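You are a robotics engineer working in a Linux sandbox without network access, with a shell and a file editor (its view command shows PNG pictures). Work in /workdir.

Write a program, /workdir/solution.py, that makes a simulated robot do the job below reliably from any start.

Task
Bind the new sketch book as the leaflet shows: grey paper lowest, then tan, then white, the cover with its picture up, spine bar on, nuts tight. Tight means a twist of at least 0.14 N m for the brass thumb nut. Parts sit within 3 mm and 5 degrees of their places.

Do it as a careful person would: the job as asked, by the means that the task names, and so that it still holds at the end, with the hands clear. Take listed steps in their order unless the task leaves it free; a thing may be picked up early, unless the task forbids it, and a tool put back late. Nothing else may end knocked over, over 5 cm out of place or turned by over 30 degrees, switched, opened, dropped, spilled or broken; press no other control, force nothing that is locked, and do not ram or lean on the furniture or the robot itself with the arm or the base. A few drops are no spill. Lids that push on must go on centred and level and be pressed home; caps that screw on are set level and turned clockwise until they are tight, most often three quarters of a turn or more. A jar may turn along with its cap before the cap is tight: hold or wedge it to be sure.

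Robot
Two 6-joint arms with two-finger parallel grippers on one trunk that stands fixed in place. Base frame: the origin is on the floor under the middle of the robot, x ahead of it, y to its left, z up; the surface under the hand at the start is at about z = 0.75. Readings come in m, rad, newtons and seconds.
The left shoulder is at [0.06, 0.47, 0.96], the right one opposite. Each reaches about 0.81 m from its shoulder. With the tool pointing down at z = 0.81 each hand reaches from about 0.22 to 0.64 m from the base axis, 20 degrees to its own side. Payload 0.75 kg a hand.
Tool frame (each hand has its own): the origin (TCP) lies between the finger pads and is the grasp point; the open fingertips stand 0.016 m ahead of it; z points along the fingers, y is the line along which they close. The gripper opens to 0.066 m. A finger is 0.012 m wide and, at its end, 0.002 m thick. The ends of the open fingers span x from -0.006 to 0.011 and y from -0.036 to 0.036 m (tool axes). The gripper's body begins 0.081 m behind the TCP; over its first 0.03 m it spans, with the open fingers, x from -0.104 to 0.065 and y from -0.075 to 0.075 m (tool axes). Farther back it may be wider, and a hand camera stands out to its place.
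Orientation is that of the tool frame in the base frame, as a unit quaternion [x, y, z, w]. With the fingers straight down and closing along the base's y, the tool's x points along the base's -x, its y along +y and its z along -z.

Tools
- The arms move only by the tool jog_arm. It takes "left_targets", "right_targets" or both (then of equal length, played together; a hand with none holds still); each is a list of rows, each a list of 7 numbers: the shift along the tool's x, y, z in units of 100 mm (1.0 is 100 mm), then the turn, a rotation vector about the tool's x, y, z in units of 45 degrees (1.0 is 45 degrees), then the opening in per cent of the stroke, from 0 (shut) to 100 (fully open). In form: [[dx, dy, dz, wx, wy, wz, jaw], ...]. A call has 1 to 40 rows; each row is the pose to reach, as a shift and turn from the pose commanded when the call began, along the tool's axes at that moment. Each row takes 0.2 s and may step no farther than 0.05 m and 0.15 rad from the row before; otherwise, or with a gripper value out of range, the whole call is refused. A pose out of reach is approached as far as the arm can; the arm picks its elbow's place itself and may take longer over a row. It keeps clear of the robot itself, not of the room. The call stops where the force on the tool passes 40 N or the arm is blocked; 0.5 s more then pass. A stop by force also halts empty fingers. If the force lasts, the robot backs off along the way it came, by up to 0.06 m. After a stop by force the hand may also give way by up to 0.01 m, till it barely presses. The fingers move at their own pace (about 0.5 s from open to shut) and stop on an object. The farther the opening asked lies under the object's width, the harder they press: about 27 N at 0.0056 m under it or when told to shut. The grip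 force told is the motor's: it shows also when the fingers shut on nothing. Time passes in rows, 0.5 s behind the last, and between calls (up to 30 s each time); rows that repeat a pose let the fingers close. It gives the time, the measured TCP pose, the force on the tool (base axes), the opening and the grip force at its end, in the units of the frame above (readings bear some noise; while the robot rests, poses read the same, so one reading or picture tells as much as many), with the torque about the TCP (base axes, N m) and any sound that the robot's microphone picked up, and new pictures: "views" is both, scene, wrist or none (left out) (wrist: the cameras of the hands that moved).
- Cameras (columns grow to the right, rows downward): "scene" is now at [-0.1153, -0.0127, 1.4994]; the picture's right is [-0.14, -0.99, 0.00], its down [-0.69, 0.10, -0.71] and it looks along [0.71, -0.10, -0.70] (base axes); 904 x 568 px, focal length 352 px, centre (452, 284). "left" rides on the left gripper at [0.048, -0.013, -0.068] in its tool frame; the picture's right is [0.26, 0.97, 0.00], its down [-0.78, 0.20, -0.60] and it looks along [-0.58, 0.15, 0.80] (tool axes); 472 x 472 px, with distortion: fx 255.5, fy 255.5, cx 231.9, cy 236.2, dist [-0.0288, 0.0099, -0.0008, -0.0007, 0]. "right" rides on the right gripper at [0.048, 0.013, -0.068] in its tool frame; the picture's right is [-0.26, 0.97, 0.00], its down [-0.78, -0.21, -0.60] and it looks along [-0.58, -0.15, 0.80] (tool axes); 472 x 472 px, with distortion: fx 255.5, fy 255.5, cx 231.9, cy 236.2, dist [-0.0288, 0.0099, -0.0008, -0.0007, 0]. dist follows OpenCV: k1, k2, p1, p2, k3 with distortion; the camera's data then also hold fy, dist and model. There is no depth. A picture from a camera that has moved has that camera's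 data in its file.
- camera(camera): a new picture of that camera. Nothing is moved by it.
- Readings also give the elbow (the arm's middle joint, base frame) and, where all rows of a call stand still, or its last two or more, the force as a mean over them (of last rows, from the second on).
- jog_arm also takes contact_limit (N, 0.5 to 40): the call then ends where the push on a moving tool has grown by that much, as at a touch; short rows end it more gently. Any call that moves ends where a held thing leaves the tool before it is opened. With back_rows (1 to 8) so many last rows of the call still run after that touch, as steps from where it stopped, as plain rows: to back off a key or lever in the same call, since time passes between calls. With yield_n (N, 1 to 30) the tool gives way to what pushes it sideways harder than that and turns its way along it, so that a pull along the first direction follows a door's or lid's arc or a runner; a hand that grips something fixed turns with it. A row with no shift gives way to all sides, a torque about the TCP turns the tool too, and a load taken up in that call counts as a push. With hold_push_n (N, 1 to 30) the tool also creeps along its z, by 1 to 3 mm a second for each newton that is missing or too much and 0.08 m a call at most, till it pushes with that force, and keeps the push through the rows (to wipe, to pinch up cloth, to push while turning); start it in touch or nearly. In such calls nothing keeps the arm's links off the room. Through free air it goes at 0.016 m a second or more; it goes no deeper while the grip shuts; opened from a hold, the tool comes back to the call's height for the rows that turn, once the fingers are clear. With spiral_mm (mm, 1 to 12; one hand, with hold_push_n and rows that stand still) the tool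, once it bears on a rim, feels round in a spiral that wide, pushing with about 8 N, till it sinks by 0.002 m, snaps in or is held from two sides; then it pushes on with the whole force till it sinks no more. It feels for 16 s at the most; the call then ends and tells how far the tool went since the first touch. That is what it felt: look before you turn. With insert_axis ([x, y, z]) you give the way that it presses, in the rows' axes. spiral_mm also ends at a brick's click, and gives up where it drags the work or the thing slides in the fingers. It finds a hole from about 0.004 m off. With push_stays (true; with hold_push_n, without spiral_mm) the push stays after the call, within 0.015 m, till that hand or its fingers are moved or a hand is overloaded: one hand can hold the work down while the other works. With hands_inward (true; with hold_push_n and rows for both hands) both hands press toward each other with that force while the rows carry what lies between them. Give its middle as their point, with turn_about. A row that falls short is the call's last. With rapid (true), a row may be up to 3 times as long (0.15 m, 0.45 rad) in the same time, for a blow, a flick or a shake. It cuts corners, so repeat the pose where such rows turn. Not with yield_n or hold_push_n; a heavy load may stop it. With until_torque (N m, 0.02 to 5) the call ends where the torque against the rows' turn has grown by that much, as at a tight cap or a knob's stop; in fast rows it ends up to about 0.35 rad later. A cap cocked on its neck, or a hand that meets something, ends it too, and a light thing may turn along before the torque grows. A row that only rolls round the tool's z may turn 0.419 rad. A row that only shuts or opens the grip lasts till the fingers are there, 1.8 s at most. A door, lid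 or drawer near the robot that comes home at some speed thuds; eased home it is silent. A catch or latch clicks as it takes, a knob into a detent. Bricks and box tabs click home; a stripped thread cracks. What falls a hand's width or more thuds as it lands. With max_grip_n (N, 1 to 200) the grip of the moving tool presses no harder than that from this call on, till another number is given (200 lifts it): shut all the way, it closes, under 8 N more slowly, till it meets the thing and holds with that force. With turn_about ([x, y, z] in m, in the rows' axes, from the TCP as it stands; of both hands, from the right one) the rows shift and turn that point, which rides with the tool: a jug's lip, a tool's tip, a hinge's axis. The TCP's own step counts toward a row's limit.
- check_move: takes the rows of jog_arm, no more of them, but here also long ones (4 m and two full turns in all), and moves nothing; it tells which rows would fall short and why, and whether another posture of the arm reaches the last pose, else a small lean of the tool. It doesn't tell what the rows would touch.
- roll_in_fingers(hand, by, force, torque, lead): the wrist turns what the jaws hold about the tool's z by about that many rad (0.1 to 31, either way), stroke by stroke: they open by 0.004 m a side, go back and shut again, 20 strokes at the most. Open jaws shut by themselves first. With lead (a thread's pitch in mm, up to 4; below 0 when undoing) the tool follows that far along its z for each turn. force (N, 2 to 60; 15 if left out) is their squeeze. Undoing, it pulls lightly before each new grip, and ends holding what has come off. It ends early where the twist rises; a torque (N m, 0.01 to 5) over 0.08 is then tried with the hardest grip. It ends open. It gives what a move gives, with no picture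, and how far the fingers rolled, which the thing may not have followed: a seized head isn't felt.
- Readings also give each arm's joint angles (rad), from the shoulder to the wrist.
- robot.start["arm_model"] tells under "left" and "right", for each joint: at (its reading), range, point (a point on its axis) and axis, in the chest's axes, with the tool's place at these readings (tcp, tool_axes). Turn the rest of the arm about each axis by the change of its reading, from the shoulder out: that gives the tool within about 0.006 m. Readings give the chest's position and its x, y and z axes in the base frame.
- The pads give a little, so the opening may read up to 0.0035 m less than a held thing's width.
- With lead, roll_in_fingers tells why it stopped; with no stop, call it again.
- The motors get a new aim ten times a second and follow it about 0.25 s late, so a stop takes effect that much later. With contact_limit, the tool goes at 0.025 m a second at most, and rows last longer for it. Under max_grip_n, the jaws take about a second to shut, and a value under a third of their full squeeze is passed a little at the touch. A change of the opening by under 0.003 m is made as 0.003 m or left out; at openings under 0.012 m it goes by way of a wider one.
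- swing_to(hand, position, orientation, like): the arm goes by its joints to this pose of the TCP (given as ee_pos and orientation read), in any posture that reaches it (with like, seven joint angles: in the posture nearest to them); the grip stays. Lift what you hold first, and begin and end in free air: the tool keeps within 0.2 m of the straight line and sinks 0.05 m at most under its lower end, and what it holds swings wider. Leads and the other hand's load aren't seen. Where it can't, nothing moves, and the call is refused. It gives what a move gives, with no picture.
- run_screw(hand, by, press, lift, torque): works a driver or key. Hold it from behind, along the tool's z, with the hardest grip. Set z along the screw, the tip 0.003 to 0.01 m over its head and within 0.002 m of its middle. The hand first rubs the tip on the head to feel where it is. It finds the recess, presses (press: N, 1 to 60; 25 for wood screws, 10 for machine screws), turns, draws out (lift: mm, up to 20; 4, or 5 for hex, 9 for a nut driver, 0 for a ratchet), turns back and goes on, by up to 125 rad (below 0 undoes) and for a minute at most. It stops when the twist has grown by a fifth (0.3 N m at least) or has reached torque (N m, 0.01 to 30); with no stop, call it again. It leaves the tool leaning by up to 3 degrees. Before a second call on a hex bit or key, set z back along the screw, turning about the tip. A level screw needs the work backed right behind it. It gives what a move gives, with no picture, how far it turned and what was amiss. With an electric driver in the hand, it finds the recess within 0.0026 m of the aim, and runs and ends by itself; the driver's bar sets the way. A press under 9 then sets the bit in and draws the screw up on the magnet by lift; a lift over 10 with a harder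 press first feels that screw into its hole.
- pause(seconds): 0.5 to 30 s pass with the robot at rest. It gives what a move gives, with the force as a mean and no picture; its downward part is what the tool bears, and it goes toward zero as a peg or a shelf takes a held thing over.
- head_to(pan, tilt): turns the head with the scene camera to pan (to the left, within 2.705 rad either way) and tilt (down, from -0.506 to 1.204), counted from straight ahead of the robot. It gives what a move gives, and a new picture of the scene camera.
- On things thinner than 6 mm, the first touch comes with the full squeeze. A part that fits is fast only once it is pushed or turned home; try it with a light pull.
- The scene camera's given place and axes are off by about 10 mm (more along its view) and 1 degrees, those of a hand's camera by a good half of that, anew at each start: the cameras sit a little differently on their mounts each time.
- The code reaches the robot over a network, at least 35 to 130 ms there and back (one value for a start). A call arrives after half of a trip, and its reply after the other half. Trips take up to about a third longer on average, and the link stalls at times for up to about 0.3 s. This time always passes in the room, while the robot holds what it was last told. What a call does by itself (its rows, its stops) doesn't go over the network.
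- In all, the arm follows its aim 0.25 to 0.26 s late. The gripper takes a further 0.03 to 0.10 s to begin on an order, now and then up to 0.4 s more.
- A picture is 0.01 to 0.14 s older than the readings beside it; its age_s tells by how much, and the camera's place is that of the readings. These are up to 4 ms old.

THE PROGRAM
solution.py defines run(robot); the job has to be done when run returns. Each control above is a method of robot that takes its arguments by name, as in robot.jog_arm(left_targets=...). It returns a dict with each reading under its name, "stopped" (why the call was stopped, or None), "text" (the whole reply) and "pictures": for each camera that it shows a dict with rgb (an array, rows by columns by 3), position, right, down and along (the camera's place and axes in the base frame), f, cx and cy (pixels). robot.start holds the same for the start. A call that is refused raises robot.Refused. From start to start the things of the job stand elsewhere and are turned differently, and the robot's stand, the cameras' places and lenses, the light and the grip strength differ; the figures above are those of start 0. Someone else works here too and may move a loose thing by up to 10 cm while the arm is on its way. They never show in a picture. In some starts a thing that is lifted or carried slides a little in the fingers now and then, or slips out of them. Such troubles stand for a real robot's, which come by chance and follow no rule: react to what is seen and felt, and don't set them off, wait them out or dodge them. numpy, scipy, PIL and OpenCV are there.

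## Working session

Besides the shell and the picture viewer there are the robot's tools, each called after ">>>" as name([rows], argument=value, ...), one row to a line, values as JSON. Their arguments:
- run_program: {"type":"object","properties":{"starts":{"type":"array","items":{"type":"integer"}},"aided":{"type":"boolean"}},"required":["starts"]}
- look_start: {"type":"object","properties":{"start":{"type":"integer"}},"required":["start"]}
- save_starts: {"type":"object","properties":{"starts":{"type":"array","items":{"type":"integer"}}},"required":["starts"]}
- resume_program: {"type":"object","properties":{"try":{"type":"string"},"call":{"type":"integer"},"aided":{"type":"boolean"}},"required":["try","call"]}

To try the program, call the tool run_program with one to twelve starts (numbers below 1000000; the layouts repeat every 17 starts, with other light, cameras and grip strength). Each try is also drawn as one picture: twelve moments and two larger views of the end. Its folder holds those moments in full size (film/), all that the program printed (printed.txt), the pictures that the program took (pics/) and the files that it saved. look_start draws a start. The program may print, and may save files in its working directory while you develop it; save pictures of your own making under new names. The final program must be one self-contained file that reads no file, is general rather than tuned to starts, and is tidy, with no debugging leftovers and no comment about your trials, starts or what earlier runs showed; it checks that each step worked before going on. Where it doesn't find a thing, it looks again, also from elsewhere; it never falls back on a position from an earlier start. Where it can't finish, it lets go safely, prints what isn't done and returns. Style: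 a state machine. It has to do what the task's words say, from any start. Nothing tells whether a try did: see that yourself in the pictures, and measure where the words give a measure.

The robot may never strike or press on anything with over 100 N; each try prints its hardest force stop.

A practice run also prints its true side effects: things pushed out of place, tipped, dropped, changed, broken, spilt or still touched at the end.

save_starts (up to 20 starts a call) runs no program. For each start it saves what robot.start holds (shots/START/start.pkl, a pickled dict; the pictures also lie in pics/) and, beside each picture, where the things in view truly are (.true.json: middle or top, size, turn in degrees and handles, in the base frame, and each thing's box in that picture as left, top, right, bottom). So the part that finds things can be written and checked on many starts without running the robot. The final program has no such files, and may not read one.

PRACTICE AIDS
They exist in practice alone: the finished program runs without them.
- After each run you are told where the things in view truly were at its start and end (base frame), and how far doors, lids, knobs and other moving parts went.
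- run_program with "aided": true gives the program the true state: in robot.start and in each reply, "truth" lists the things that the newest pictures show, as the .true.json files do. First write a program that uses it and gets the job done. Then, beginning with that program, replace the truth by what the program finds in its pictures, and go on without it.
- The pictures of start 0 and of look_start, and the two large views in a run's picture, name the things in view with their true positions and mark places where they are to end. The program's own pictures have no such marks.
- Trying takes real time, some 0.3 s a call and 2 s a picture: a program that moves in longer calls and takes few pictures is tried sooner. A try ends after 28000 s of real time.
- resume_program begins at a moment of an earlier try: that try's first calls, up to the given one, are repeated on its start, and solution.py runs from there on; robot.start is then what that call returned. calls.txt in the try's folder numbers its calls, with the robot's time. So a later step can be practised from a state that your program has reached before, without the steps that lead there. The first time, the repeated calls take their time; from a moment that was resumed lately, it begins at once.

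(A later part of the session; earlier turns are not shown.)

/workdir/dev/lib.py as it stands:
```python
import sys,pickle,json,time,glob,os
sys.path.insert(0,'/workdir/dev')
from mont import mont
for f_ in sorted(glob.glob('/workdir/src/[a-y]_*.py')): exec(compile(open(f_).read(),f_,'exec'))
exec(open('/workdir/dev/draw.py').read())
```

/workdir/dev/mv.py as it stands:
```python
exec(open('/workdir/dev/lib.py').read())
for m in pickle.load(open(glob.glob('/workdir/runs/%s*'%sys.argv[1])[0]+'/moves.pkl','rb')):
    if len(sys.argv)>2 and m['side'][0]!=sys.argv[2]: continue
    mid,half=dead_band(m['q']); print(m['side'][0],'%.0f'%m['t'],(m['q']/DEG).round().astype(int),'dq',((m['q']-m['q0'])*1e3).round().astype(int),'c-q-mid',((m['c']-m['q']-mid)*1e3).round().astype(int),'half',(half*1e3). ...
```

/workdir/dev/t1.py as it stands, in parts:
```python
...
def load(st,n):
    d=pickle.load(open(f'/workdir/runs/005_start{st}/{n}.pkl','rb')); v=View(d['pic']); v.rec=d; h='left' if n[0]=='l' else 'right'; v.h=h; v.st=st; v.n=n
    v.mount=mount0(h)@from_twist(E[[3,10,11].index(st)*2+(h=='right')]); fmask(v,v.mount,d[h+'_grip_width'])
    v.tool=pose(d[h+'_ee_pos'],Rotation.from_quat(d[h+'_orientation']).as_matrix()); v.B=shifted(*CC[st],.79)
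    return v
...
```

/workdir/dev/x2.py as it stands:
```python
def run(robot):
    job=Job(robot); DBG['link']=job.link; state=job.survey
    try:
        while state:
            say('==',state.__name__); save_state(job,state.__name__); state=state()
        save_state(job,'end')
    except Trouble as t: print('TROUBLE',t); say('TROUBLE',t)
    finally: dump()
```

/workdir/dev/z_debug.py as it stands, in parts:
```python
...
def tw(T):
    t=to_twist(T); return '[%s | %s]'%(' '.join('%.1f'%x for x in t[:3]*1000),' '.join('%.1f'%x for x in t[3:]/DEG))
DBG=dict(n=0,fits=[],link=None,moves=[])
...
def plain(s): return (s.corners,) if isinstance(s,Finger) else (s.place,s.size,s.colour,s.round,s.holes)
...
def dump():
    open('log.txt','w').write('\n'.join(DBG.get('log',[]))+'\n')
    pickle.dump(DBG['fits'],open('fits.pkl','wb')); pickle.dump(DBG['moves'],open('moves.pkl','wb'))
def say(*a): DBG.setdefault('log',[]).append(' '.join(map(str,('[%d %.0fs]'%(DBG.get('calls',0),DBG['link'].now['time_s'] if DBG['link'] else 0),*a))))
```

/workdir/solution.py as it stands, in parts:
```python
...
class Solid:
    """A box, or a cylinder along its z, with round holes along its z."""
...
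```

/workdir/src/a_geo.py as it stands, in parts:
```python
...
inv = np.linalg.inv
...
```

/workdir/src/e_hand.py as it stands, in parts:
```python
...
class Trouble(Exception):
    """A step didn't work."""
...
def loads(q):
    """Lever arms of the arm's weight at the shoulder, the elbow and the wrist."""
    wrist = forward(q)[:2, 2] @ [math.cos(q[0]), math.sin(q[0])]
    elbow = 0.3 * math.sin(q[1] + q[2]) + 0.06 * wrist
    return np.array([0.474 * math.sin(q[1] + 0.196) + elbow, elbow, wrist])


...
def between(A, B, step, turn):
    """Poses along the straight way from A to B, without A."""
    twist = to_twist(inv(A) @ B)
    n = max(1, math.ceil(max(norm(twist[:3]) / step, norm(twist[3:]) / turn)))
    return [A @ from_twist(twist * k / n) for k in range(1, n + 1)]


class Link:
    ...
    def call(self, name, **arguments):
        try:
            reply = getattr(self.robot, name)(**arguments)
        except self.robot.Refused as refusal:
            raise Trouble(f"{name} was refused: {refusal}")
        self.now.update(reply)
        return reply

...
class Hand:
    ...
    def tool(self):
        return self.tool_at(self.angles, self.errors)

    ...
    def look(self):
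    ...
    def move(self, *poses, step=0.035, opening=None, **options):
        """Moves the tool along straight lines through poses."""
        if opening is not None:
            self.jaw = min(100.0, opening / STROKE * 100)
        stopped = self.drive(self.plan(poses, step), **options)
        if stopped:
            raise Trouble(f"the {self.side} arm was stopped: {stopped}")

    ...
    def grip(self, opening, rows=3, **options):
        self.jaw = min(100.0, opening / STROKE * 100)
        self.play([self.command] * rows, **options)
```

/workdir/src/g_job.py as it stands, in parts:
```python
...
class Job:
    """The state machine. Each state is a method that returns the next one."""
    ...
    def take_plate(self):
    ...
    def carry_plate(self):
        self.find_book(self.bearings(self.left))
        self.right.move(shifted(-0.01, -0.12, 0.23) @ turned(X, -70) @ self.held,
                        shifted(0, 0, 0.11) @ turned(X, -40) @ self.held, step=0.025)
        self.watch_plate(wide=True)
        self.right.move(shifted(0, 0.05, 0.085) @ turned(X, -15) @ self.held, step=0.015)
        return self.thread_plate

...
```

>>> run_program(starts=[3,0,2,6])

```text
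start 3: the program crashed; ended at 0 s after 0 calls; force stops 0; side effects: none; picture: runs/012_start3/film.png
truly, at the start (base frame, m): back cover with posts middle [0.475, 0.055, 0.804], turned -90.0 degrees; grey paper block middle [0.465, -0.195, 0.86], turned 164.0 degrees; tan paper block middle [0.465, -0.285, 0.86], turned 144.0 degrees; white paper block middle [0.465, -0.15, 0.86], turned 151.0 degrees; front cover with daisies middle [0.465, -0.238, 0.863], turned 90.0 degrees; spine bar middle [0.465, 0.23, 0.776], turned -90.0 degrees; brass thumb nut middle [0.35, 0.334, 0.769], turned -21.0 degrees; brass thumb nut middle [0.342, 0.218, 0.769], turned -161.0 degrees; brass thumb nut middle [0.311, 0.311, 0.769], turned -99.0 degrees; binding drawing board middle [0.565, 0.02, 0.773], turned -90.0 degrees; leaflet middle [0.722, 0.02, 0.895], turned -90.0 degrees
truly, at the end (base frame, m): back cover with posts middle [0.475, 0.055, 0.804], turned -90.0 degrees; grey paper block middle [0.465, -0.195, 0.86], turned 164.0 degrees; tan paper block middle [0.465, -0.285, 0.86], turned 144.0 degrees; white paper block middle [0.465, -0.15, 0.86], turned 151.0 degrees; front cover with daisies middle [0.465, -0.238, 0.863], turned 90.0 degrees; spine bar middle [0.465, 0.23, 0.776], turned -90.0 degrees; brass thumb nut middle [0.35, 0.334, 0.769], turned -21.0 degrees; brass thumb nut middle [0.342, 0.218, 0.769], turned -161.0 degrees; brass thumb nut middle [0.311, 0.311, 0.769], turned -99.0 degrees; binding drawing board middle [0.565, 0.02, 0.773], turned -90.0 degrees; leaflet middle [0.722, 0.02, 0.895], turned -90.0 degrees
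Traceback (most recent call last):
  File "solution.py", line 964, in run
    say('==',state.__name__); save_state(job,state.__name__); state=state()
                              ^^^^^^^^^^
NameError: name 'save_state' is not defined

start 0: the program crashed; ended at 0 s after 0 calls; force stops 0; side effects: none; picture: runs/012_start0/film.png
truly, at the start (base frame, m): back cover with posts middle [0.475, -0.045, 0.804], turned -90.0 degrees; grey paper block middle [0.465, -0.295, 0.86], turned 161.0 degrees; tan paper block middle [0.465, -0.385, 0.86], turned 139.0 degrees; white paper block middle [0.465, -0.25, 0.86], turned 147.0 degrees; front cover with daisies middle [0.465, -0.338, 0.863], turned 90.0 degrees; spine bar middle [0.465, 0.13, 0.776], turned -90.0 degrees; brass thumb nut middle [0.543, 0.226, 0.769], turned 48.0 degrees; brass thumb nut middle [0.502, 0.076, 0.769], turned -131.0 degrees; brass thumb nut middle [0.317, 0.269, 0.769], turned 124.0 degrees; binding drawing board middle [0.565, -0.08, 0.773], turned -90.0 degrees; leaflet middle [0.722, -0.08, 0.895], turned -90.0 degrees
truly, at the end (base frame, m): back cover with posts middle [0.475, -0.045, 0.804], turned -90.0 degrees; grey paper block middle [0.465, -0.295, 0.86], turned 161.0 degrees; tan paper block middle [0.465, -0.385, 0.86], turned 139.0 degrees; white paper block middle [0.465, -0.25, 0.86], turned 147.0 degrees; front cover with daisies middle [0.465, -0.338, 0.863], turned 90.0 degrees; spine bar middle [0.465, 0.13, 0.776], turned -90.0 degrees; brass thumb nut middle [0.543, 0.226, 0.769], turned 48.0 degrees; brass thumb nut middle [0.502, 0.076, 0.769], turned -131.0 degrees; brass thumb nut middle [0.317, 0.269, 0.769], turned 124.0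 degrees; binding drawing board middle [0.565, -0.08, 0.773], turned -90.0 degrees; leaflet middle [0.722, -0.08, 0.895], turned -90.0 degrees
Traceback (most recent call last):
  File "solution.py", line 964, in run
    say('==',state.__name__); save_state(job,state.__name__); state=state()
                              ^^^^^^^^^^
NameError: name 'save_state' is not defined

start 2: the program crashed; ended at 0 s after 0 calls; force stops 0; side effects: none; picture: runs/012_start2/film.png
truly, at the start (base frame, m): back cover with posts middle [0.525, 0.005, 0.804], turned -90.0 degrees; grey paper block middle [0.515, -0.245, 0.86], turned 165.0 degrees; tan paper block middle [0.515, -0.335, 0.86], turned 140.0 degrees; white paper block middle [0.515, -0.2, 0.86], turned 149.0 degrees; front cover with daisies middle [0.515, -0.288, 0.863], turned 90.0 degrees; spine bar middle [0.515, 0.18, 0.776], turned -90.0 degrees; brass thumb nut middle [0.56, 0.352, 0.756], turned 87.0 degrees; brass thumb nut middle [0.664, 0.227, 0.769], turned 48.0 degrees; brass thumb nut middle [0.408, 0.152, 0.769], turned 110.0 degrees; binding drawing board middle [0.615, -0.03, 0.773], turned -90.0 degrees; daisy card set middle [0.64, -0.707, 0.759], turned -93.0 degrees
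truly, at the end (base frame, m): back cover with posts middle [0.525, 0.005, 0.804], turned -90.0 degrees; grey paper block middle [0.515, -0.245, 0.86], turned 165.0 degrees; tan paper block middle [0.515, -0.335, 0.86], turned 140.0 degrees; white paper block middle [0.515, -0.2, 0.86], turned 149.0 degrees; front cover with daisies middle [0.515, -0.288, 0.863], turned 90.0 degrees; spine bar middle [0.515, 0.18, 0.776], turned -90.0 degrees; brass thumb nut middle [0.56, 0.352, 0.756], turned 87.0 degrees; brass thumb nut middle [0.664, 0.227, 0.769], turned 48.0 degrees; brass thumb nut middle [0.408, 0.152, 0.769], turned 110.0 degrees; binding drawing board middle [0.615, -0.03, 0.773], turned -90.0 degrees; daisy card set middle [0.64, -0.707, 0.759], turned -93.0 degrees
Traceback (most recent call last):
  File "solution.py", line 964, in run
    say('==',state.__name__); save_state(job,state.__name__); state=state()
                              ^^^^^^^^^^
NameError: name 'save_state' is not defined

start 6: the program crashed; ended at 0 s after 0 calls; force stops 0; side effects: none; picture: runs/012_start6/film.png
truly, at the start (base frame, m): back cover with posts middle [0.425, -0.095, 0.804], turned -90.0 degrees; grey paper block middle [0.415, -0.345, 0.86], turned 167.0 degrees; tan paper block middle [0.415, -0.435, 0.86], turned 143.0 degrees; white paper block middle [0.415, -0.3, 0.86], turned 152.0 degrees; front cover with daisies middle [0.415, -0.388, 0.863], turned 90.0 degrees; spine bar middle [0.415, 0.08, 0.776], turned -90.0 degrees; brass thumb nut middle [0.299, 0.025, 0.769], turned -146.0 degrees; brass thumb nut middle [0.373, 0.123, 0.769], turned 121.0 degrees; brass thumb nut middle [0.422, 0.293, 0.756], turned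 125.0 degrees; binding drawing board middle [0.515, -0.13, 0.773], turned -90.0 degrees; leaflet middle [0.672, -0.13, 0.895], turned -90.0 degrees
truly, at the end (base frame, m): back cover with posts middle [0.425, -0.095, 0.804], turned -90.0 degrees; grey paper block middle [0.415, -0.345, 0.86], turned 167.0 degrees; tan paper block middle [0.415, -0.435, 0.86], turned 143.0 degrees; white paper block middle [0.415, -0.3, 0.86], turned 152.0 degrees; front cover with daisies middle [0.415, -0.388, 0.863], turned 90.0 degrees; spine bar middle [0.415, 0.08, 0.776], turned -90.0 degrees; brass thumb nut middle [0.299, 0.025, 0.769], turned -146.0 degrees; brass thumb nut middle [0.373, 0.123, 0.769], turned 121.0 degrees; brass thumb nut middle [0.422, 0.293, 0.756], turned 125.0 degrees; binding drawing board middle [0.515, -0.13, 0.773], turned -90.0 degrees; leaflet middle [0.672, -0.13, 0.895], turned -90.0 degrees
Traceback (most recent call last):
  File "solution.py", line 964, in run
    say('==',state.__name__); save_state(job,state.__name__); state=state()
                              ^^^^^^^^^^
NameError: name 'save_state' is not defined
```

```bash
cd /workdir && cat >> dev/z_debug.py <<'E'
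def state_of(job):
    return dict(book=job.book,rack=job.rack,stack=[plain(p) for p in job.stack],held=job.held,hands={h.side:{k:v for k,v in h.__dict__.items() if k!='link'} for h in(job.left,job.right)},extra={k:v for k,v in job.__dict__.items() if k not in('link','left','right','book','rack','stack','held')})
def restore(job,s):
    job.book,job.rack,job.held=s['book'],s['rack'],s['held']; job.stack=[Solid(*t) for t in s['stack']]
    job.__dict__.update(s['extra'])
    for h in(job.left,job.right): h.__dict__.update(s['hands'][h.side])
def save_state(job,name):
    pickle.dump((state_of(job),name),open('state%03d.pkl'%DBG.get('calls',0),'wb'))
E
cat > dev/lint.py <<'E'
import ast,builtins,symtable,sys
src=open('/workdir/solution.py').read(); top=symtable.symtable(src,'s','exec')
known={s.get_name() for s in top.get_symbols() if s.is_assigned() or s.is_imported() or s.is_namespace()}|set(dir(builtins))
used=set()
def walk(t):
    for s in t.get_symbols():
        if s.is_referenced() and (s.is_global() or t is top):
            used.add(s.get_name())
            if s.get_name() not in known: print('UNDEFINED',s.get_name(),'in',t.get_name())
        if t.get_type()=='function' and s.is_local() and not s.is_referenced() and not s.is_parameter() and len(sys.argv)>1 and s.get_name()!='_': print('unused local',s.get_name(),t.get_name())
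    for c in t.get_children(): walk(c)
walk(top)
tree=ast.parse(src)
attrs={n.attr for n in ast.walk(tree) if isinstance(n,ast.Attribute) and isinstance(n.ctx,ast.Store)}|{n.name for n in ast.walk(tree) if isinstance(n,ast.FunctionDef)}|{n.id for c in ast.walk(tree) if isinstance(c,ast.ClassDef) for b in c.body if isinstance(b,(ast.Assign,ast.AnnAssign)) for n in ast.walk(b) if isinstance(n,ast.Name)}
for n in ast.walk(tree):
    if isinstance(n,ast.Attribute) and isinstance(n.value,ast.Name) and n.value.id in('self','job','hand') and n.attr not in attrs and not n.attr.startswith('__'): print('UNDEFINED attr',n.attr,n.lineno)
if len(sys.argv)>1:
    print('unused:',sorted(known-set(dir(builtins))-used))
    loaded={n.attr for n in ast.walk(tree) if isinstance(n,ast.Attribute) and isinstance(n.ctx,ast.Load)}|used
    print('unused attrs:',sorted(attrs-loaded-{n.id for n in ast.walk(tree) if isinstance(n,ast.Name) and isinstance(n.ctx,ast.Load)}))
E
cat > dev/mk.sh <<'E'
#!/bin/bash
cd /workdir; cat src/[a-y]_*.py "$@" > solution.py; python dev/lint.py; python -c "exec(open('solution.py').read())"
E
dev/mk.sh dev/z_debug.py dev/x2.py
```

```text
(no output)
```

>>> run_program(starts=[3,2,6])

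```text
start 3: the program ran to its end; ended at 49 s after 30 calls; force stops 0; side effects: sb grey is still touched; sb grey does not stay where it was left; picture: runs/013_start3/film.png
truly, at the start (base frame, m): back cover with posts middle [0.475, 0.055, 0.804], turned -90.0 degrees; grey paper block middle [0.465, -0.195, 0.86], turned 164.0 degrees; tan paper block middle [0.465, -0.285, 0.86], turned 144.0 degrees; white paper block middle [0.465, -0.15, 0.86], turned 151.0 degrees; front cover with daisies middle [0.465, -0.238, 0.863], turned 90.0 degrees; spine bar middle [0.465, 0.23, 0.776], turned -90.0 degrees; brass thumb nut middle [0.35, 0.334, 0.769], turned -21.0 degrees; brass thumb nut middle [0.342, 0.218, 0.769], turned -161.0 degrees; brass thumb nut middle [0.311, 0.311, 0.769], turned -99.0 degrees; binding drawing board middle [0.565, 0.02, 0.773], turned -90.0 degrees; leaflet middle [0.722, 0.02, 0.895], turned -90.0 degrees
truly, at the end (base frame, m): back cover with posts middle [0.475, 0.055, 0.804], turned -90.0 degrees; grey paper block middle [0.45, 0.015, 0.909], turned -91.0 degrees; tan paper block middle [0.465, -0.285, 0.86], turned -170.0 degrees; white paper block middle [0.465, -0.15, 0.86], turned 90.0 degrees; front cover with daisies middle [0.465, -0.24, 0.862], turned -170.0 degrees; spine bar middle [0.465, 0.23, 0.776], turned -90.0 degrees; brass thumb nut middle [0.35, 0.334, 0.769], turned -21.0 degrees; brass thumb nut middle [0.342, 0.218, 0.769], turned -161.0 degrees; brass thumb nut middle [0.311, 0.311, 0.769], turned -99.0 degrees; binding drawing board middle [0.565, 0.02, 0.773], turned -90.0 degrees; leaflet middle [0.722, 0.02, 0.895], turned -90.0 degrees
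TROUBLE the grey paper isn't seen in the hand

start 2: the program ran to its end; ended at 155 s after 121 calls; force stops 0; side effects: none; picture: runs/013_start2/film.png
truly, at the start (base frame, m): back cover with posts middle [0.525, 0.005, 0.804], turned -90.0 degrees; grey paper block middle [0.515, -0.245, 0.86], turned 165.0 degrees; tan paper block middle [0.515, -0.335, 0.86], turned 140.0 degrees; white paper block middle [0.515, -0.2, 0.86], turned 149.0 degrees; front cover with daisies middle [0.515, -0.288, 0.863], turned 90.0 degrees; spine bar middle [0.515, 0.18, 0.776], turned -90.0 degrees; brass thumb nut middle [0.56, 0.352, 0.756], turned 87.0 degrees; brass thumb nut middle [0.664, 0.227, 0.769], turned 48.0 degrees; brass thumb nut middle [0.408, 0.152, 0.769], turned 110.0 degrees; binding drawing board middle [0.615, -0.03, 0.773], turned -90.0 degrees; daisy card set middle [0.64, -0.707, 0.759], turned -93.0 degrees
truly, at the end (base frame, m): back cover with posts middle [0.525, 0.005, 0.804], turned -90.0 degrees; grey paper block middle [0.524, 0.007, 0.792], turned -91.0 degrees; tan paper block middle [0.523, 0.007, 0.797], turned -91.0 degrees; white paper block middle [0.523, 0.007, 0.802], turned -91.0 degrees; front cover with daisies middle [0.523, 0.005, 0.806], turned -91.0 degrees; spine bar middle [0.515, 0.18, 0.776], turned -90.0 degrees; brass thumb nut middle [0.56, 0.352, 0.756], turned 87.0 degrees; brass thumb nut middle [0.664, 0.227, 0.769], turned 48.0 degrees; brass thumb nut middle [0.408, 0.152, 0.769], turned 110.0 degrees; binding drawing board middle [0.615, -0.03, 0.773], turned -90.0 degrees; leaflet middle [0.772, -0.03, 0.895], turned -90.0 degrees

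start 6: the program ran to its end; ended at 17 s after 12 calls; force stops 0; side effects: none; picture: runs/013_start6/film.png
truly, at the start (base frame, m): back cover with posts middle [0.425, -0.095, 0.804], turned -90.0 degrees; grey paper block middle [0.415, -0.345, 0.86], turned 167.0 degrees; tan paper block middle [0.415, -0.435, 0.86], turned 143.0 degrees; white paper block middle [0.415, -0.3, 0.86], turned 152.0 degrees; front cover with daisies middle [0.415, -0.388, 0.863], turned 90.0 degrees; spine bar middle [0.415, 0.08, 0.776], turned -90.0 degrees; brass thumb nut middle [0.299, 0.025, 0.769], turned -146.0 degrees; brass thumb nut middle [0.373, 0.123, 0.769], turned 121.0 degrees; brass thumb nut middle [0.422, 0.293, 0.756], turned 125.0 degrees; binding drawing board middle [0.515, -0.13, 0.773], turned -90.0 degrees; leaflet middle [0.672, -0.13, 0.895], turned -90.0 degrees
truly, at the end (base frame, m): back cover with posts middle [0.425, -0.095, 0.804], turned -90.0 degrees; grey paper block middle [0.415, -0.345, 0.86], turned 167.0 degrees; tan paper block middle [0.415, -0.435, 0.86], turned 143.0 degrees; white paper block middle [0.415, -0.3, 0.86], turned 152.0 degrees; front cover with daisies middle [0.415, -0.388, 0.863], turned 90.0 degrees; spine bar middle [0.415, 0.08, 0.776], turned -90.0 degrees; brass thumb nut middle [0.299, 0.025, 0.769], turned -146.0 degrees; brass thumb nut middle [0.373, 0.123, 0.769], turned 121.0 degrees; brass thumb nut middle [0.422, 0.293, 0.756], turned 125.0 degrees; binding drawing board middle [0.515, -0.13, 0.773], turned -90.0 degrees
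TROUBLE the left hand can't reach [-0.06  0.12  0.24]
```

```bash
cd /workdir && cat runs/013_start3/log.txt; grep -v '^    fit' runs/013_start2/log.txt | cut -c1-130; python dev/show.py 013_start3 3 1.2 9 10 14
```

```text
[0 0s] == survey
    fit 0 v1 s 8 solids share 0.74 n 97 cost 2.1 moved [5.0 52.9 -12.3 | -0.0 0.1 0.7]
    fit 1 v2 l 2 solids share 1.00 n 118 cost 1.8 moved [4.0 -0.6 -5.9 | 0.0 0.3 0.4]
    fit 2 v3 r 2 solids share 1.00 n 118 cost 2.7 moved [10.3 1.3 -3.4 | 0.3 -0.0 0.0]
    fit 3 v4 r 11 solids share 0.85 n 194 cost 1.7 moved [-4.4 -4.6 -3.0 | -0.7 1.1 -4.4]
    fit 4 v5 r 11 solids share 0.82 n 196 cost 0.3 moved [-0.0 0.8 0.4 | 0.0 -0.0 -0.0]
    fit 5 v6 r 11 solids share 0.93 n 174 cost 0.9 moved [0.3 -1.6 -0.5 | -0.1 0.2 -0.1]
    fit 6 v7 l 11 solids share 0.89 n 411 cost 0.6 moved [6.2 -3.3 -3.8 | 0.8 -1.0 0.0]
    fit 7 v8 l 11 solids share 0.77 n 247 cost 0.8 moved [-0.5 0.0 0.2 | -0.0 0.2 0.2]
    fit 8 v9 l 11 solids share 0.90 n 230 cost 3.1 moved [-0.3 -0.1 0.7 | 0.4 0.1 0.3]
[18 28s] == take_plate
    fit 9 v10 r 15 solids share 0.81 n 98 cost 0.4 moved [0.9 0.3 -0.1 | 0.1 0.2 0.1]
    fit 10 v10 r 1 solids share 1.00 n 89 cost 0.3 moved [0.1 0.2 0.4 | 0.1 0.2 0.2]
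[25 41s] width 0.0043 32.7
[27 45s] == carry_plate
    fit 11 v11 l 11 solids share 0.87 n 291 cost 1.8 moved [0.5 0.2 0.2 | -0.1 -0.1 -0.1]
    fit 12 v11 l 4 solids share 0.80 n 96 cost 0.0 moved [0.0 -0.1 -0.0 | 0.0 0.0 -0.0]
[28 45s] book [0.0 -0.1 0.0 | -0.0 0.0 -0.0]
    fit 13 v12 l 11 solids share 0.82 n 267 cost 0.1 moved [-0.0 0.1 0.1 | -0.0 -0.0 -0.0]
    fit 14 v12 l 1 solids share 0.43 n 92 cost 7.0 moved [23.8 22.4 0.1 | 0.2 0.0 -0.8]
[30 49s] TROUBLE the grey paper isn't seen in the hand
[0 0s] == survey
[18 26s] == take_plate
[26 39s] width 0.0041 33.4
[28 43s] == carry_plate
[29 43s] book [0.1 -0.3 0.0 | -0.0 0.0 -0.0]
[31 47s] in hand [1.1 -2.1 -0.5 | -0.0 -0.0 -0.4] [ -44.4 -138.8    3.3]
[32 50s] == thread_plate
[33 50s] holes [[1.9, -31.7, 23.8], [1.9, -32.1, 23.5], [1.9, -32.4, 23.2]] tilt 15.3 aim 5.0
[35 52s] holes [[-1.0, -0.3, 2.8], [-1.0, -0.1, 2.9], [-1.0, 0.1, 3.0]] tilt 9.4 aim 4.0
[37 53s] holes [[-0.3, -0.1, -2.8], [-0.3, 0.0, -2.7], [-0.3, 0.1, -2.7]] tilt 9.1 aim -2.0
[39 54s] holes [[0.9, 0.2, -7.3], [0.9, 0.1, -7.5], [0.9, 0.0, -7.7]] tilt 9.0 aim -7.7
[39 54s] == release_plate
[44 61s] posts [-0.4 -1.0 0.0 | 0.0 -0.0 -0.4] 0.8068449896849957
[44 61s] seated [-0.5 -0.4 0.5 | 0.0 -0.1 -0.7]
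[44 61s] seated [-0.5 -0.6 -0.0 | 0.0 0.0 -0.7]
[44 61s] == take_plate
[50 69s] width 0.0041 32.7
[52 73s] == carry_plate
[53 73s] book [-0.4 -1.0 0.0 | -0.0 -0.0 -0.4]
[55 78s] in hand [1.7 -1.5 0.6 | 0.2 0.1 -0.3] [ -46.7 -136.3    2.7]
[56 82s] == thread_plate
[57 82s] holes [[0.9, -31.1, 24.0], [0.9, -30.9, 23.5], [0.9, -30.7, 22.9]] tilt 15.6 aim 5.0
[59 84s] holes [[1.1, -1.2, 2.9], [1.1, -1.2, 2.7], [1.1, -1.2, 2.5]] tilt 9.5 aim 4.0
[61 84s] holes [[0.6, 0.3, 2.6], [0.6, 0.1, 2.8], [0.5, 0.0, 2.9]] tilt 9.1 aim 2.9
[63 86s] holes [[-0.3, 1.4, -0.6], [-0.3, 1.4, -0.5], [-0.3, 1.4, -0.4]] tilt 8.9 aim -2.1
[65 87s] holes [[-0.3, 0.2, -5.7], [-0.3, 0.2, -5.7], [-0.3, 0.2, -5.7]] tilt 8.6 aim -5.4
[65 87s] == release_plate
[70 93s] posts [-0.3 -0.8 0.0 | -0.0 -0.0 -0.3] 0.7395369266172948
[70 93s] seated [-1.0 -0.8 0.7 | 0.1 0.0 -0.7]
[70 93s] seated [-1.1 -1.1 0.0 | 0.0 -0.0 -0.6]
[70 93s] == take_plate
[76 101s] width 0.0041 33.5
[78 105s] == carry_plate
[79 105s] book [-0.4 -0.7 0.0 | 0.0 -0.0 -0.3]
[81 109s] in hand [1.4 -1.6 -1.3 | -0.2 0.0 -0.3] [ -44.6 -138.8    3.4]
[82 112s] == thread_plate
[83 112s] holes [[1.3, -31.7, 24.9], [1.3, -31.5, 24.8], [1.3, -31.4, 24.7]] tilt 15.4 aim 5.0
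[85 114s] holes [[1.3, -0.1, 2.6], [1.3, -0.2, 2.6], [1.3, -0.4, 2.6]] tilt 9.4 aim 4.0
[87 116s] holes [[-0.5, 0.3, -1.8], [-0.5, 0.4, -1.9], [-0.5, 0.4, -1.9]] tilt 8.9 aim -2.4
[89 116s] holes [[-0.7, -0.3, -5.9], [-0.7, -0.4, -6.0], [-0.7, -0.4, -6.0]] tilt 9.0 aim -6.8
[89 116s] == release_plate
[94 123s] posts [-0.6 -0.9 0.0 | 0.0 -0.0 -0.4] 0.8088268571208933
[94 123s] seated [-1.0 -0.3 0.8 | 0.1 0.1 -0.6]
[94 123s] seated [-1.1 -0.5 -0.0 | 0.0 0.0 -0.5]
[94 123s] == take_plate
[101 132s] width 0.002 33.4
[103 136s] == carry_plate
[104 136s] book [-0.6 -0.9 0.0 | 0.0 -0.0 -0.4]
[106 141s] in hand [-6.2 2.9 -5.9 | -1.3 -0.4 3.0] [ -48.9 -143.8    4.3]
[107 144s] == thread_plate
[108 144s] holes [[1.9, -32.6, 27.5], [1.9, -32.4, 27.0], [1.9, -32.3, 26.5]] tilt 14.6 aim 5.0
[110 146s] holes [[1.5, -0.3, 2.8], [1.5, -0.4, 2.9], [1.5, -0.4, 3.0]] tilt 9.5 aim 4.0
[112 147s] holes [[0.2, 0.6, 4.1], [0.2, 0.7, 4.2], [0.2, 0.8, 4.2]] tilt 8.9 aim 3.0
[114 148s] holes [[0.4, -0.1, -1.8], [0.4, -0.1, -1.7], [0.4, -0.1, -1.7]] tilt 9.1 aim -0.8
[116 149s] holes [[0.7, 0.2, -5.3], [0.7, 0.2, -5.3], [0.7, 0.1, -5.4]] tilt 8.8 aim -6.7
[116 149s] == release_plate
[121 155s] posts [-0.6 -0.7 0.0 | 0.0 -0.0 -0.4] 0.7434824632432803
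[121 155s] seated [-1.0 -0.7 0.4 | 0.1 -0.1 -0.7]
[121 155s] seated [-1.0 -0.8 0.0 | 0.0 -0.0 -0.6]
```

View /workdir/v/a.png

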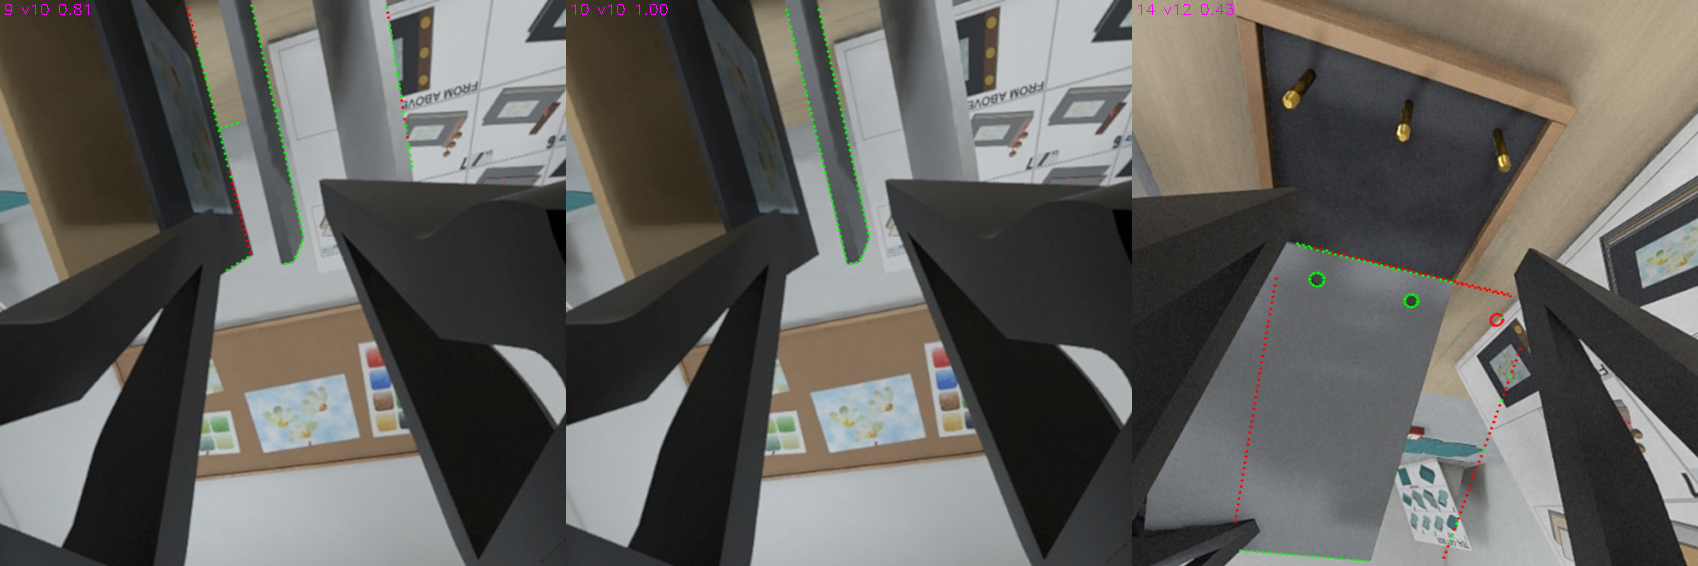

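```bash
cd /workdir && cat > dev/embed.py <<'E'
# embed.py RUN CALL -> dev/st.py
import sys,glob,base64,zlib
d=sorted(glob.glob('/workdir/runs/%s*'%sys.argv[1]))[0]; n=int(sys.argv[2])
open('/workdir/dev/st.py','w').write("import base64,zlib\nSTATE,STATE_NAME=pickle.loads(zlib.decompress(base64.b64decode(%r)))\nDBG['calls']=%d\n"%(base64.b64encode(zlib.compress(open(d+'/state%03d.pkl'%n,'rb').read())).decode(),n))
E
python dev/embed.py 013_start3 18; cat runs/013_start3/calls.txt | tail -14; python dev/mv.py 013_start3 r | tail -8
cat > dev/e5.py <<'E'
def run(robot):
    job=Job(robot); DBG['link']=job.link; restore(job,STATE)
    hand=job.right; move=hand.move
    def mv(*poses,**k):
        if job.held is None: return move(*poses,**k)
        here=hand.tool
        for goal in poses:
            for T in between(here,goal,0.06,0.5):
                move(T,**k); job.left.look(); hand.look()
                say('v',DBG['n'],tw(hand.tool@inv(job.held)),job.link.now['right_wrist_force'],hand.width)
            here=goal
    hand.move=mv
    try:
        job.take_plate(); job.carry_plate()
    except Trouble as t: print('TROUBLE',t)
    finally: dump()
E
dev/mk.sh dev/z_debug.py dev/st.py dev/e5.py
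```

```text
17 28.0 s jog_arm
18 28.1 s camera
19 34.4 s jog_arm
20 35.7 s jog_arm
21 36.5 s jog_arm
22 36.6 s camera
23 38.6 s jog_arm
24 39.4 s jog_arm
25 40.8 s jog_arm
26 42.4 s jog_arm
27 44.7 s jog_arm
28 44.8 s camera
29 48.7 s jog_arm
30 48.8 s camera
r 36 [ 65   8 129  89 -54 -54] dq [   8  224  129 -236   35  420] c-q-mid [ 3 12 14 -4  3  6] half [14  5]
r 36 [ 66   8 129  90 -54 -54] dq [ 4  1  4  5  0 -1] c-q-mid [  0 -18  14  -9   2   7] half [14  5]
r 39 [ 57  15 125  81 -48 -50] dq [-157  131  -81 -152  101   66] c-q-mid [ 0 14 -8 -4  3  6] half [15  5]
r 39 [ 57  15 124  81 -48 -50] dq [ 0  4 -8  2  5 -2] c-q-mid [ 6 10 -2 -7 -2  8] half [16  5]
r 41 [ 57  16 124  81 -48 -49] dq [ 0  2 -2 -5  0  9] c-q-mid [ 6  8  0 -2 -2 -1] half [16  5]
r 42 [ 57   9 123  88 -47 -60] dq [   2 -107  -19  120   12 -182] c-q-mid [  4 -16 -11  -4  -4   1] half [15  5]
r 45 [  57   -5  104  114  -55 -101] dq [   0 -250 -330  449 -129 -717] c-q-mid [  4 -12 -22   5  -8 -12] half [14  6]
r 49 [ 62  24 107  67 -42   1] dq [  89  498   42 -813  224 1778] c-q-mid [ 4 20  2  0 -7  2] half [18  5]
```

>>> resume_program(try="013_start3", call=18)

```text
start 3: the program ran to its end; ended at 60 s after 42 calls; force stops 0; side effects: sb grey is still touched; picture: runs/014_start3/film.png
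truly, at the start (base frame, m): back cover with posts middle [0.475, 0.055, 0.804], turned -90.0 degrees; grey paper block middle [0.465, -0.195, 0.86], turned 164.0 degrees; tan paper block middle [0.465, -0.285, 0.86], turned 144.0 degrees; white paper block middle [0.465, -0.15, 0.86], turned 151.0 degrees; front cover with daisies middle [0.465, -0.238, 0.863], turned 90.0 degrees; spine bar middle [0.465, 0.23, 0.776], turned -90.0 degrees; brass thumb nut middle [0.35, 0.334, 0.769], turned -21.0 degrees; brass thumb nut middle [0.342, 0.218, 0.769], turned -161.0 degrees; brass thumb nut middle [0.311, 0.311, 0.769], turned -99.0 degrees; binding drawing board middle [0.565, 0.02, 0.773], turned -90.0 degrees; leaflet middle [0.722, 0.02, 0.895], turned -90.0 degrees
truly, at the end (base frame, m): back cover with posts middle [0.475, 0.055, 0.804], turned -90.0 degrees; grey paper block middle [0.475, 0.029, 0.868], turned -90.0 degrees; tan paper block middle [0.465, -0.285, 0.86], turned -170.0 degrees; white paper block middle [0.465, -0.147, 0.861], turned 90.0 degrees; front cover with daisies middle [0.465, -0.24, 0.862], turned -174.0 degrees; spine bar middle [0.465, 0.23, 0.776], turned -90.0 degrees; brass thumb nut middle [0.35, 0.334, 0.769], turned -21.0 degrees; brass thumb nut middle [0.342, 0.218, 0.769], turned -161.0 degrees; brass thumb nut middle [0.311, 0.311, 0.769], turned -99.0 degrees; binding drawing board middle [0.565, 0.02, 0.773], turned -90.0 degrees; leaflet middle [0.722, 0.02, 0.895], turned -90.0 degrees
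```

```bash
cd /workdir && cat runs/014_start3/log.txt | cut -c1-150; python dev/show.py 014_start3 5 0.8 v1 v3 v5 v7 v9 v2 v4 v6 v8 v10 v11 v14 v16 v18 v20
```

```text
    fit 0 v1 r 15 solids share 0.84 n 102 cost 0.3 moved [0.9 0.6 0.1 | 0.1 0.0 0.2]
    fit 1 v1 r 1 solids share 1.00 n 89 cost 0.3 moved [0.1 0.2 0.5 | 0.1 0.3 0.2]
[25 41s] width 0.0043 32.6
[28 42s] v 3 [-13.8 -253.8 54.5 | -90.1 0.8 0.4] [0.1, -0.8, -4.9] 0.0043
[31 44s] v 5 [-14.5 -255.0 111.0 | -90.1 0.8 0.8] [0.6, -0.2, -5.9] 0.0043
[34 45s] v 7 [-12.5 -254.0 171.9 | -90.1 0.6 0.3] [0.9, 0.3, -4.6] 0.0043
[37 47s] v 9 [-13.2 -254.2 231.5 | -89.8 0.7 0.3] [0.3, 0.1, -5.3] 0.0043
    fit 2 v10 l 11 solids share 0.93 n 314 cost 1.3 moved [0.4 -0.0 0.3 | -0.1 -0.1 -0.1]
    fit 3 v10 l 4 solids share 0.85 n 103 cost 0.0 moved [0.0 -0.1 0.0 | -0.0 -0.0 -0.0]
[38 47s] book [0.0 -0.1 0.0 | 0.0 -0.0 -0.0]
[41 49s] v 12 [-12.0 -188.7 227.3 | -80.2 0.7 -0.1] [-3.4, -6.4, -2.4] 0.0043
[44 50s] v 14 [-12.4 -122.1 229.0 | -70.2 0.2 0.2] [-4.1, -5.7, -2.9] 0.0043
[47 52s] v 16 [-6.4 -76.2 186.8 | -60.0 -0.2 0.1] [0.6, 1.0, 1.3] 0.0043
[50 53s] v 18 [-2.9 -37.3 146.5 | -50.1 0.1 0.0] [0.3, 2.1, 2.4] 0.0043
[53 55s] v 20 [0.2 -0.5 109.9 | -40.1 0.1 0.3] [1.0, 0.4, 2.9] 0.0043
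    fit 4 v21 l 11 solids share 0.81 n 263 cost 0.3 moved [0.0 0.1 0.2 | -0.0 -0.0 -0.0]
    fit 5 v21 l 1 solids share 0.85 n 147 cost 6.8 moved [-20.8 25.5 -1.3 | -0.2 0.3 0.8]
[54 55s] in hand [-20.8 25.5 -1.3 | -0.2 0.3 0.8] [ -25.2 -165.4    3.9]
[57 57s] v 23 [-9.7 40.2 86.1 | -27.8 0.5 0.6] [1.0, 2.0, 3.1] 0.0043
[60 59s] v 25 [-0.7 49.9 82.8 | -15.2 0.1 0.2] [-2.6, -5.3, 3.3] 0.0043
```

View /workdir/v/a.png

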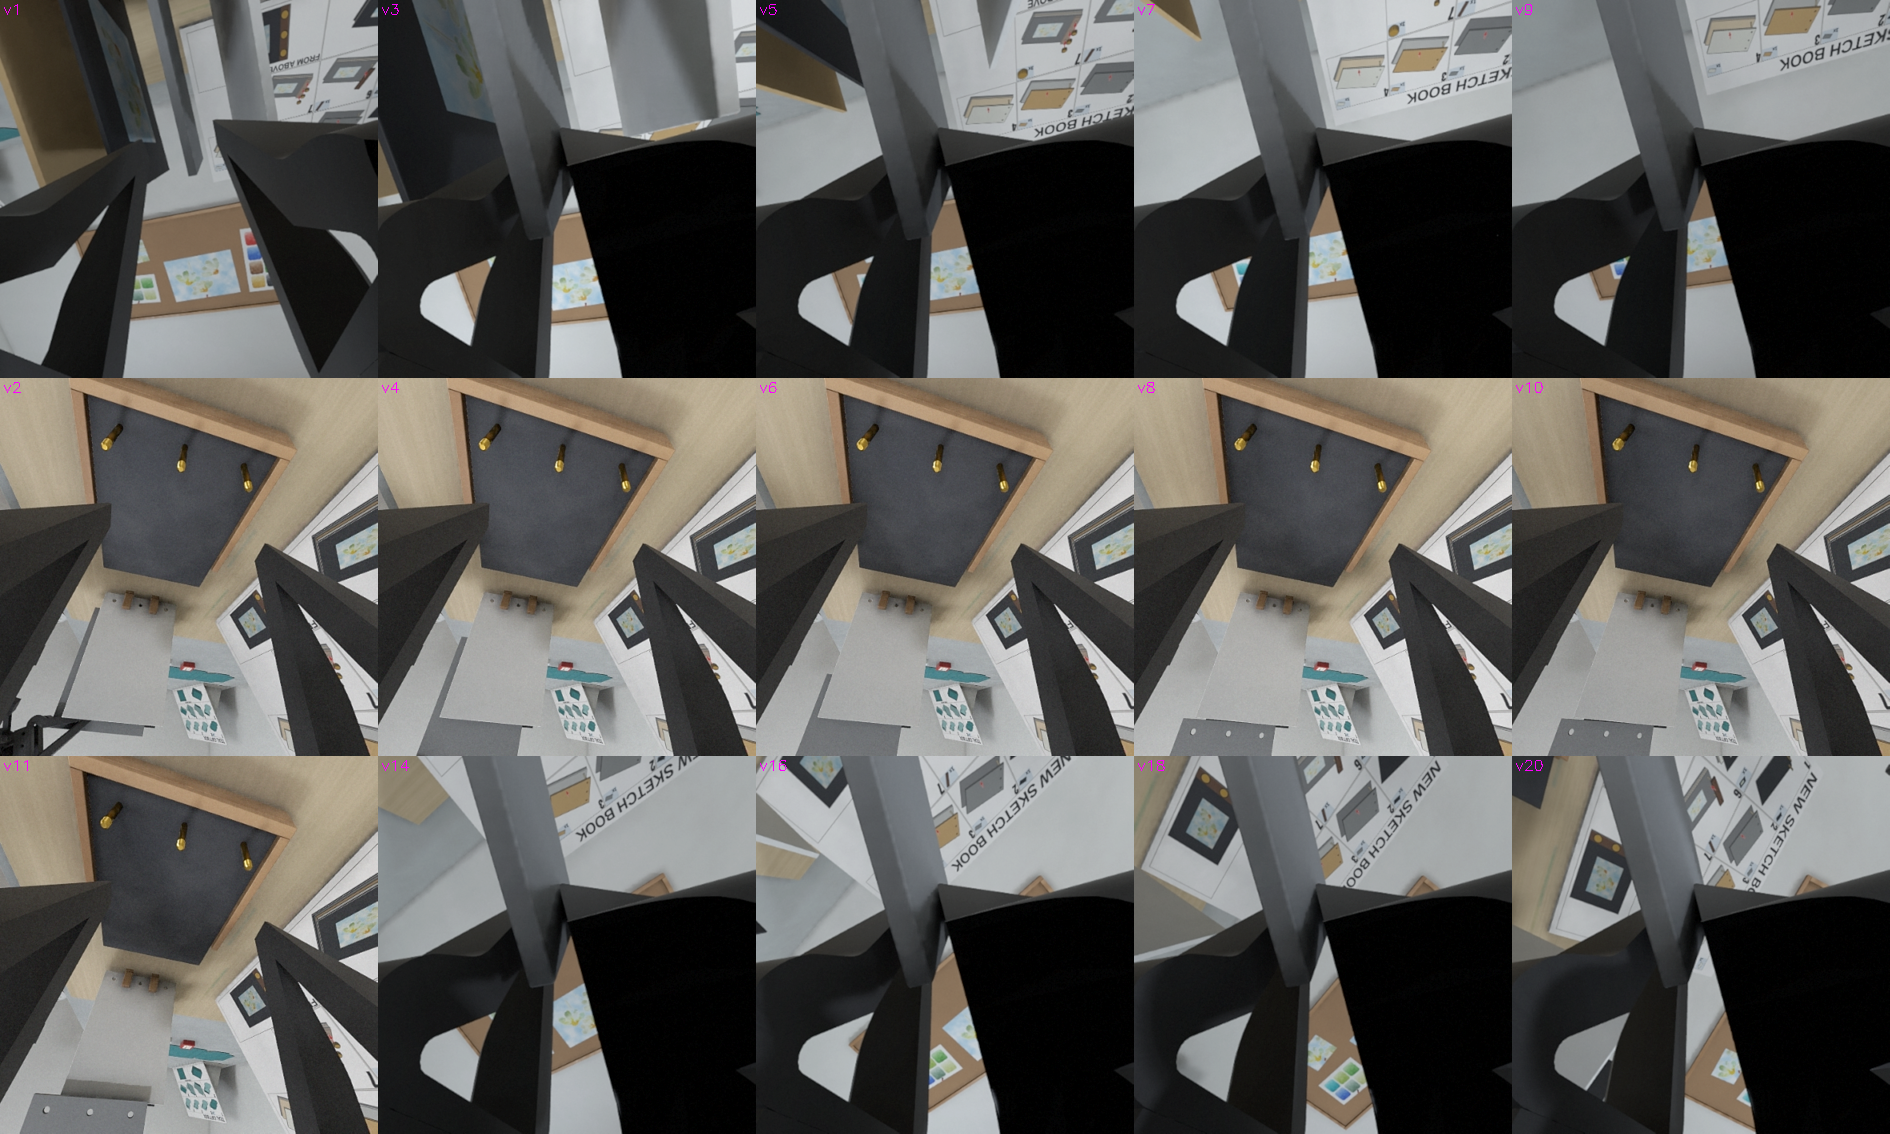

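```bash
cd /workdir && cat > dev/e5.py <<'E'
def run(robot):
    job=Job(robot); DBG['link']=job.link; restore(job,STATE)
    hand=job.right; move=hand.move; grip=hand.grip
    def tell(tag):
        job.link.call('camera',camera='scene')
        t=job.link.now['truth']
        print(tag,job.link.now['time_s'],job.link.now['right_ee_pos'],hand.width,job.link.now['right_wrist_force'],[(x['name'][:5],x.get('middle')) for x in t if x['name'][:5] in('grey ','front','white')])
    def mv(*poses,**k):
        if job.held is None: move(*poses,**k); tell('move'); return
        here=hand.tool
        for T in between(here,poses[0],0.005,0.5):
            move(T,**k); tell('lift')
        raise Trouble('x')
    def gr(*a,**k): grip(*a,**k); tell('grip')
    hand.move=mv; hand.grip=gr
    try:
        job.take_plate()
    except Trouble as t: print('TROUBLE',t)
    finally: dump()
E
dev/mk.sh dev/z_debug.py dev/st.py dev/e5.py; python -c "
import json;print(json.load(open('shots/3/pics/'+[f for f in __import__('os').listdir('shots/3/pics') if 'scene' in f and 'true' in f][0]))[:2])" | cut -c1-600
```

```text
Traceback (most recent call last):
  File "<string>", line 2, in <module>
    import json;print(json.load(open('shots/3/pics/'+[f for f in __import__('os').listdir('shots/3/pics') if 'scene' in f and 'true' in f][0]))[:2])
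                      ~~~~~~~~~~~~~~~~~~~~~~~~~~~~~~~~~~~~~~~~~~~~~~~~~~~~~~~~~~~~~~~~~~~~~~~~~~~~~~~~~~~~~~~~~~~~~~~~~~~~~~~~~~~~~~~~~~~~~~~~~^^^^
KeyError: slice(None, 2, None)
```

>>> resume_program(try="013_start3", call=18, aided=true)

```text
start 3: the program ran to its end; ended at 50 s after 30 calls; force stops 0; side effects: sb grey is still touched; picture: runs/015_start3/film.png
truly, at the start (base frame, m): back cover with posts middle [0.475, 0.055, 0.804], turned -90.0 degrees; grey paper block middle [0.465, -0.195, 0.86], turned 164.0 degrees; tan paper block middle [0.465, -0.285, 0.86], turned 144.0 degrees; white paper block middle [0.465, -0.15, 0.86], turned 151.0 degrees; front cover with daisies middle [0.465, -0.238, 0.863], turned 90.0 degrees; spine bar middle [0.465, 0.23, 0.776], turned -90.0 degrees; brass thumb nut middle [0.35, 0.334, 0.769], turned -21.0 degrees; brass thumb nut middle [0.342, 0.218, 0.769], turned -161.0 degrees; brass thumb nut middle [0.311, 0.311, 0.769], turned -99.0 degrees; binding drawing board middle [0.565, 0.02, 0.773], turned -90.0 degrees; leaflet middle [0.722, 0.02, 0.895], turned -90.0 degrees
truly, at the end (base frame, m): back cover with posts middle [0.475, 0.055, 0.804], turned -90.0 degrees; grey paper block middle [0.464, -0.196, 0.9], turned -56.0 degrees; tan paper block middle [0.465, -0.285, 0.86], turned -170.0 degrees; white paper block middle [0.465, -0.15, 0.86], turned -170.0 degrees; front cover with daisies middle [0.465, -0.24, 0.862], turned -165.0 degrees; spine bar middle [0.465, 0.23, 0.776], turned -90.0 degrees; brass thumb nut middle [0.35, 0.334, 0.769], turned -21.0 degrees; brass thumb nut middle [0.342, 0.218, 0.769], turned -161.0 degrees; brass thumb nut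 middle [0.311, 0.311, 0.769], turned -99.0 degrees; binding drawing board middle [0.565, 0.02, 0.773], turned -90.0 degrees; leaflet middle [0.722, 0.02, 0.895], turned -90.0 degrees
move 35.5 [0.3676, -0.1872, 0.947] 0.03 [0.3, 0.5, 3.2] [('grey ', None), ('white', None), ('front', None)]
move 37.7 [0.4208, -0.1909, 0.9196] 0.03 [-2.8, -4.4, 2.0] [('grey ', None), ('white', None), ('front', None)]
move 38.7 [0.4219, -0.1896, 0.9188] 0.03 [-2.9, -4.5, 2.6] [('grey ', None), ('white', None), ('front', None)]
move 39.7 [0.4227, -0.1892, 0.9197] 0.03 [-3.7, -4.2, 1.6] [('grey ', None), ('white', None), ('front', None)]
move 40.6 [0.4226, -0.1866, 0.9203] 0.03 [3.3, 5.1, -3.6] [('grey ', None), ('white', None), ('front', None)]
grip 42.2 [0.4222, -0.1869, 0.9205] 0.0043 [3.0, 4.6, -0.3] [('grey ', None), ('white', None), ('front', None)]
lift 43.3 [0.422, -0.1868, 0.9244] 0.0043 [0.1, 0.4, -5.1] [('grey ', None), ('white', None), ('front', None)]
lift 44.3 [0.4214, -0.1876, 0.9289] 0.0043 [-1.3, -0.1, -5.6] [('grey ', None), ('white', None), ('front', None)]
lift 45.2 [0.4219, -0.1871, 0.9342] 0.0043 [-0.2, -0.3, -5.3] [('grey ', None), ('white', None), ('front', None)]
lift 46.2 [0.4224, -0.1867, 0.9389] 0.0043 [-0.7, -1.2, -5.3] [('grey ', None), ('white', None), ('front', None)]
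lift 47.1 [0.4222, -0.1874, 0.9474] 0.0043 [2.0, 1.8, -4.8] [('grey ', None), ('white', None), ('front', None)]
lift 48.1 [0.4225, -0.1886, 0.9514] 0.0043 [0.7, 0.2, -4.4] [('grey ', None), ('white', None), ('front', None)]
lift 49.0 [0.422, -0.1891, 0.9561] 0.0043 [0.8, -0.4, -5.7] [('grey ', None), ('white', None), ('front', None)]
lift 50.0 [0.4217, -0.189, 0.9606] 0.0043 [0.0, -0.1, -5.3] [('grey ', None), ('white', None), ('front', None)]
TROUBLE x
```

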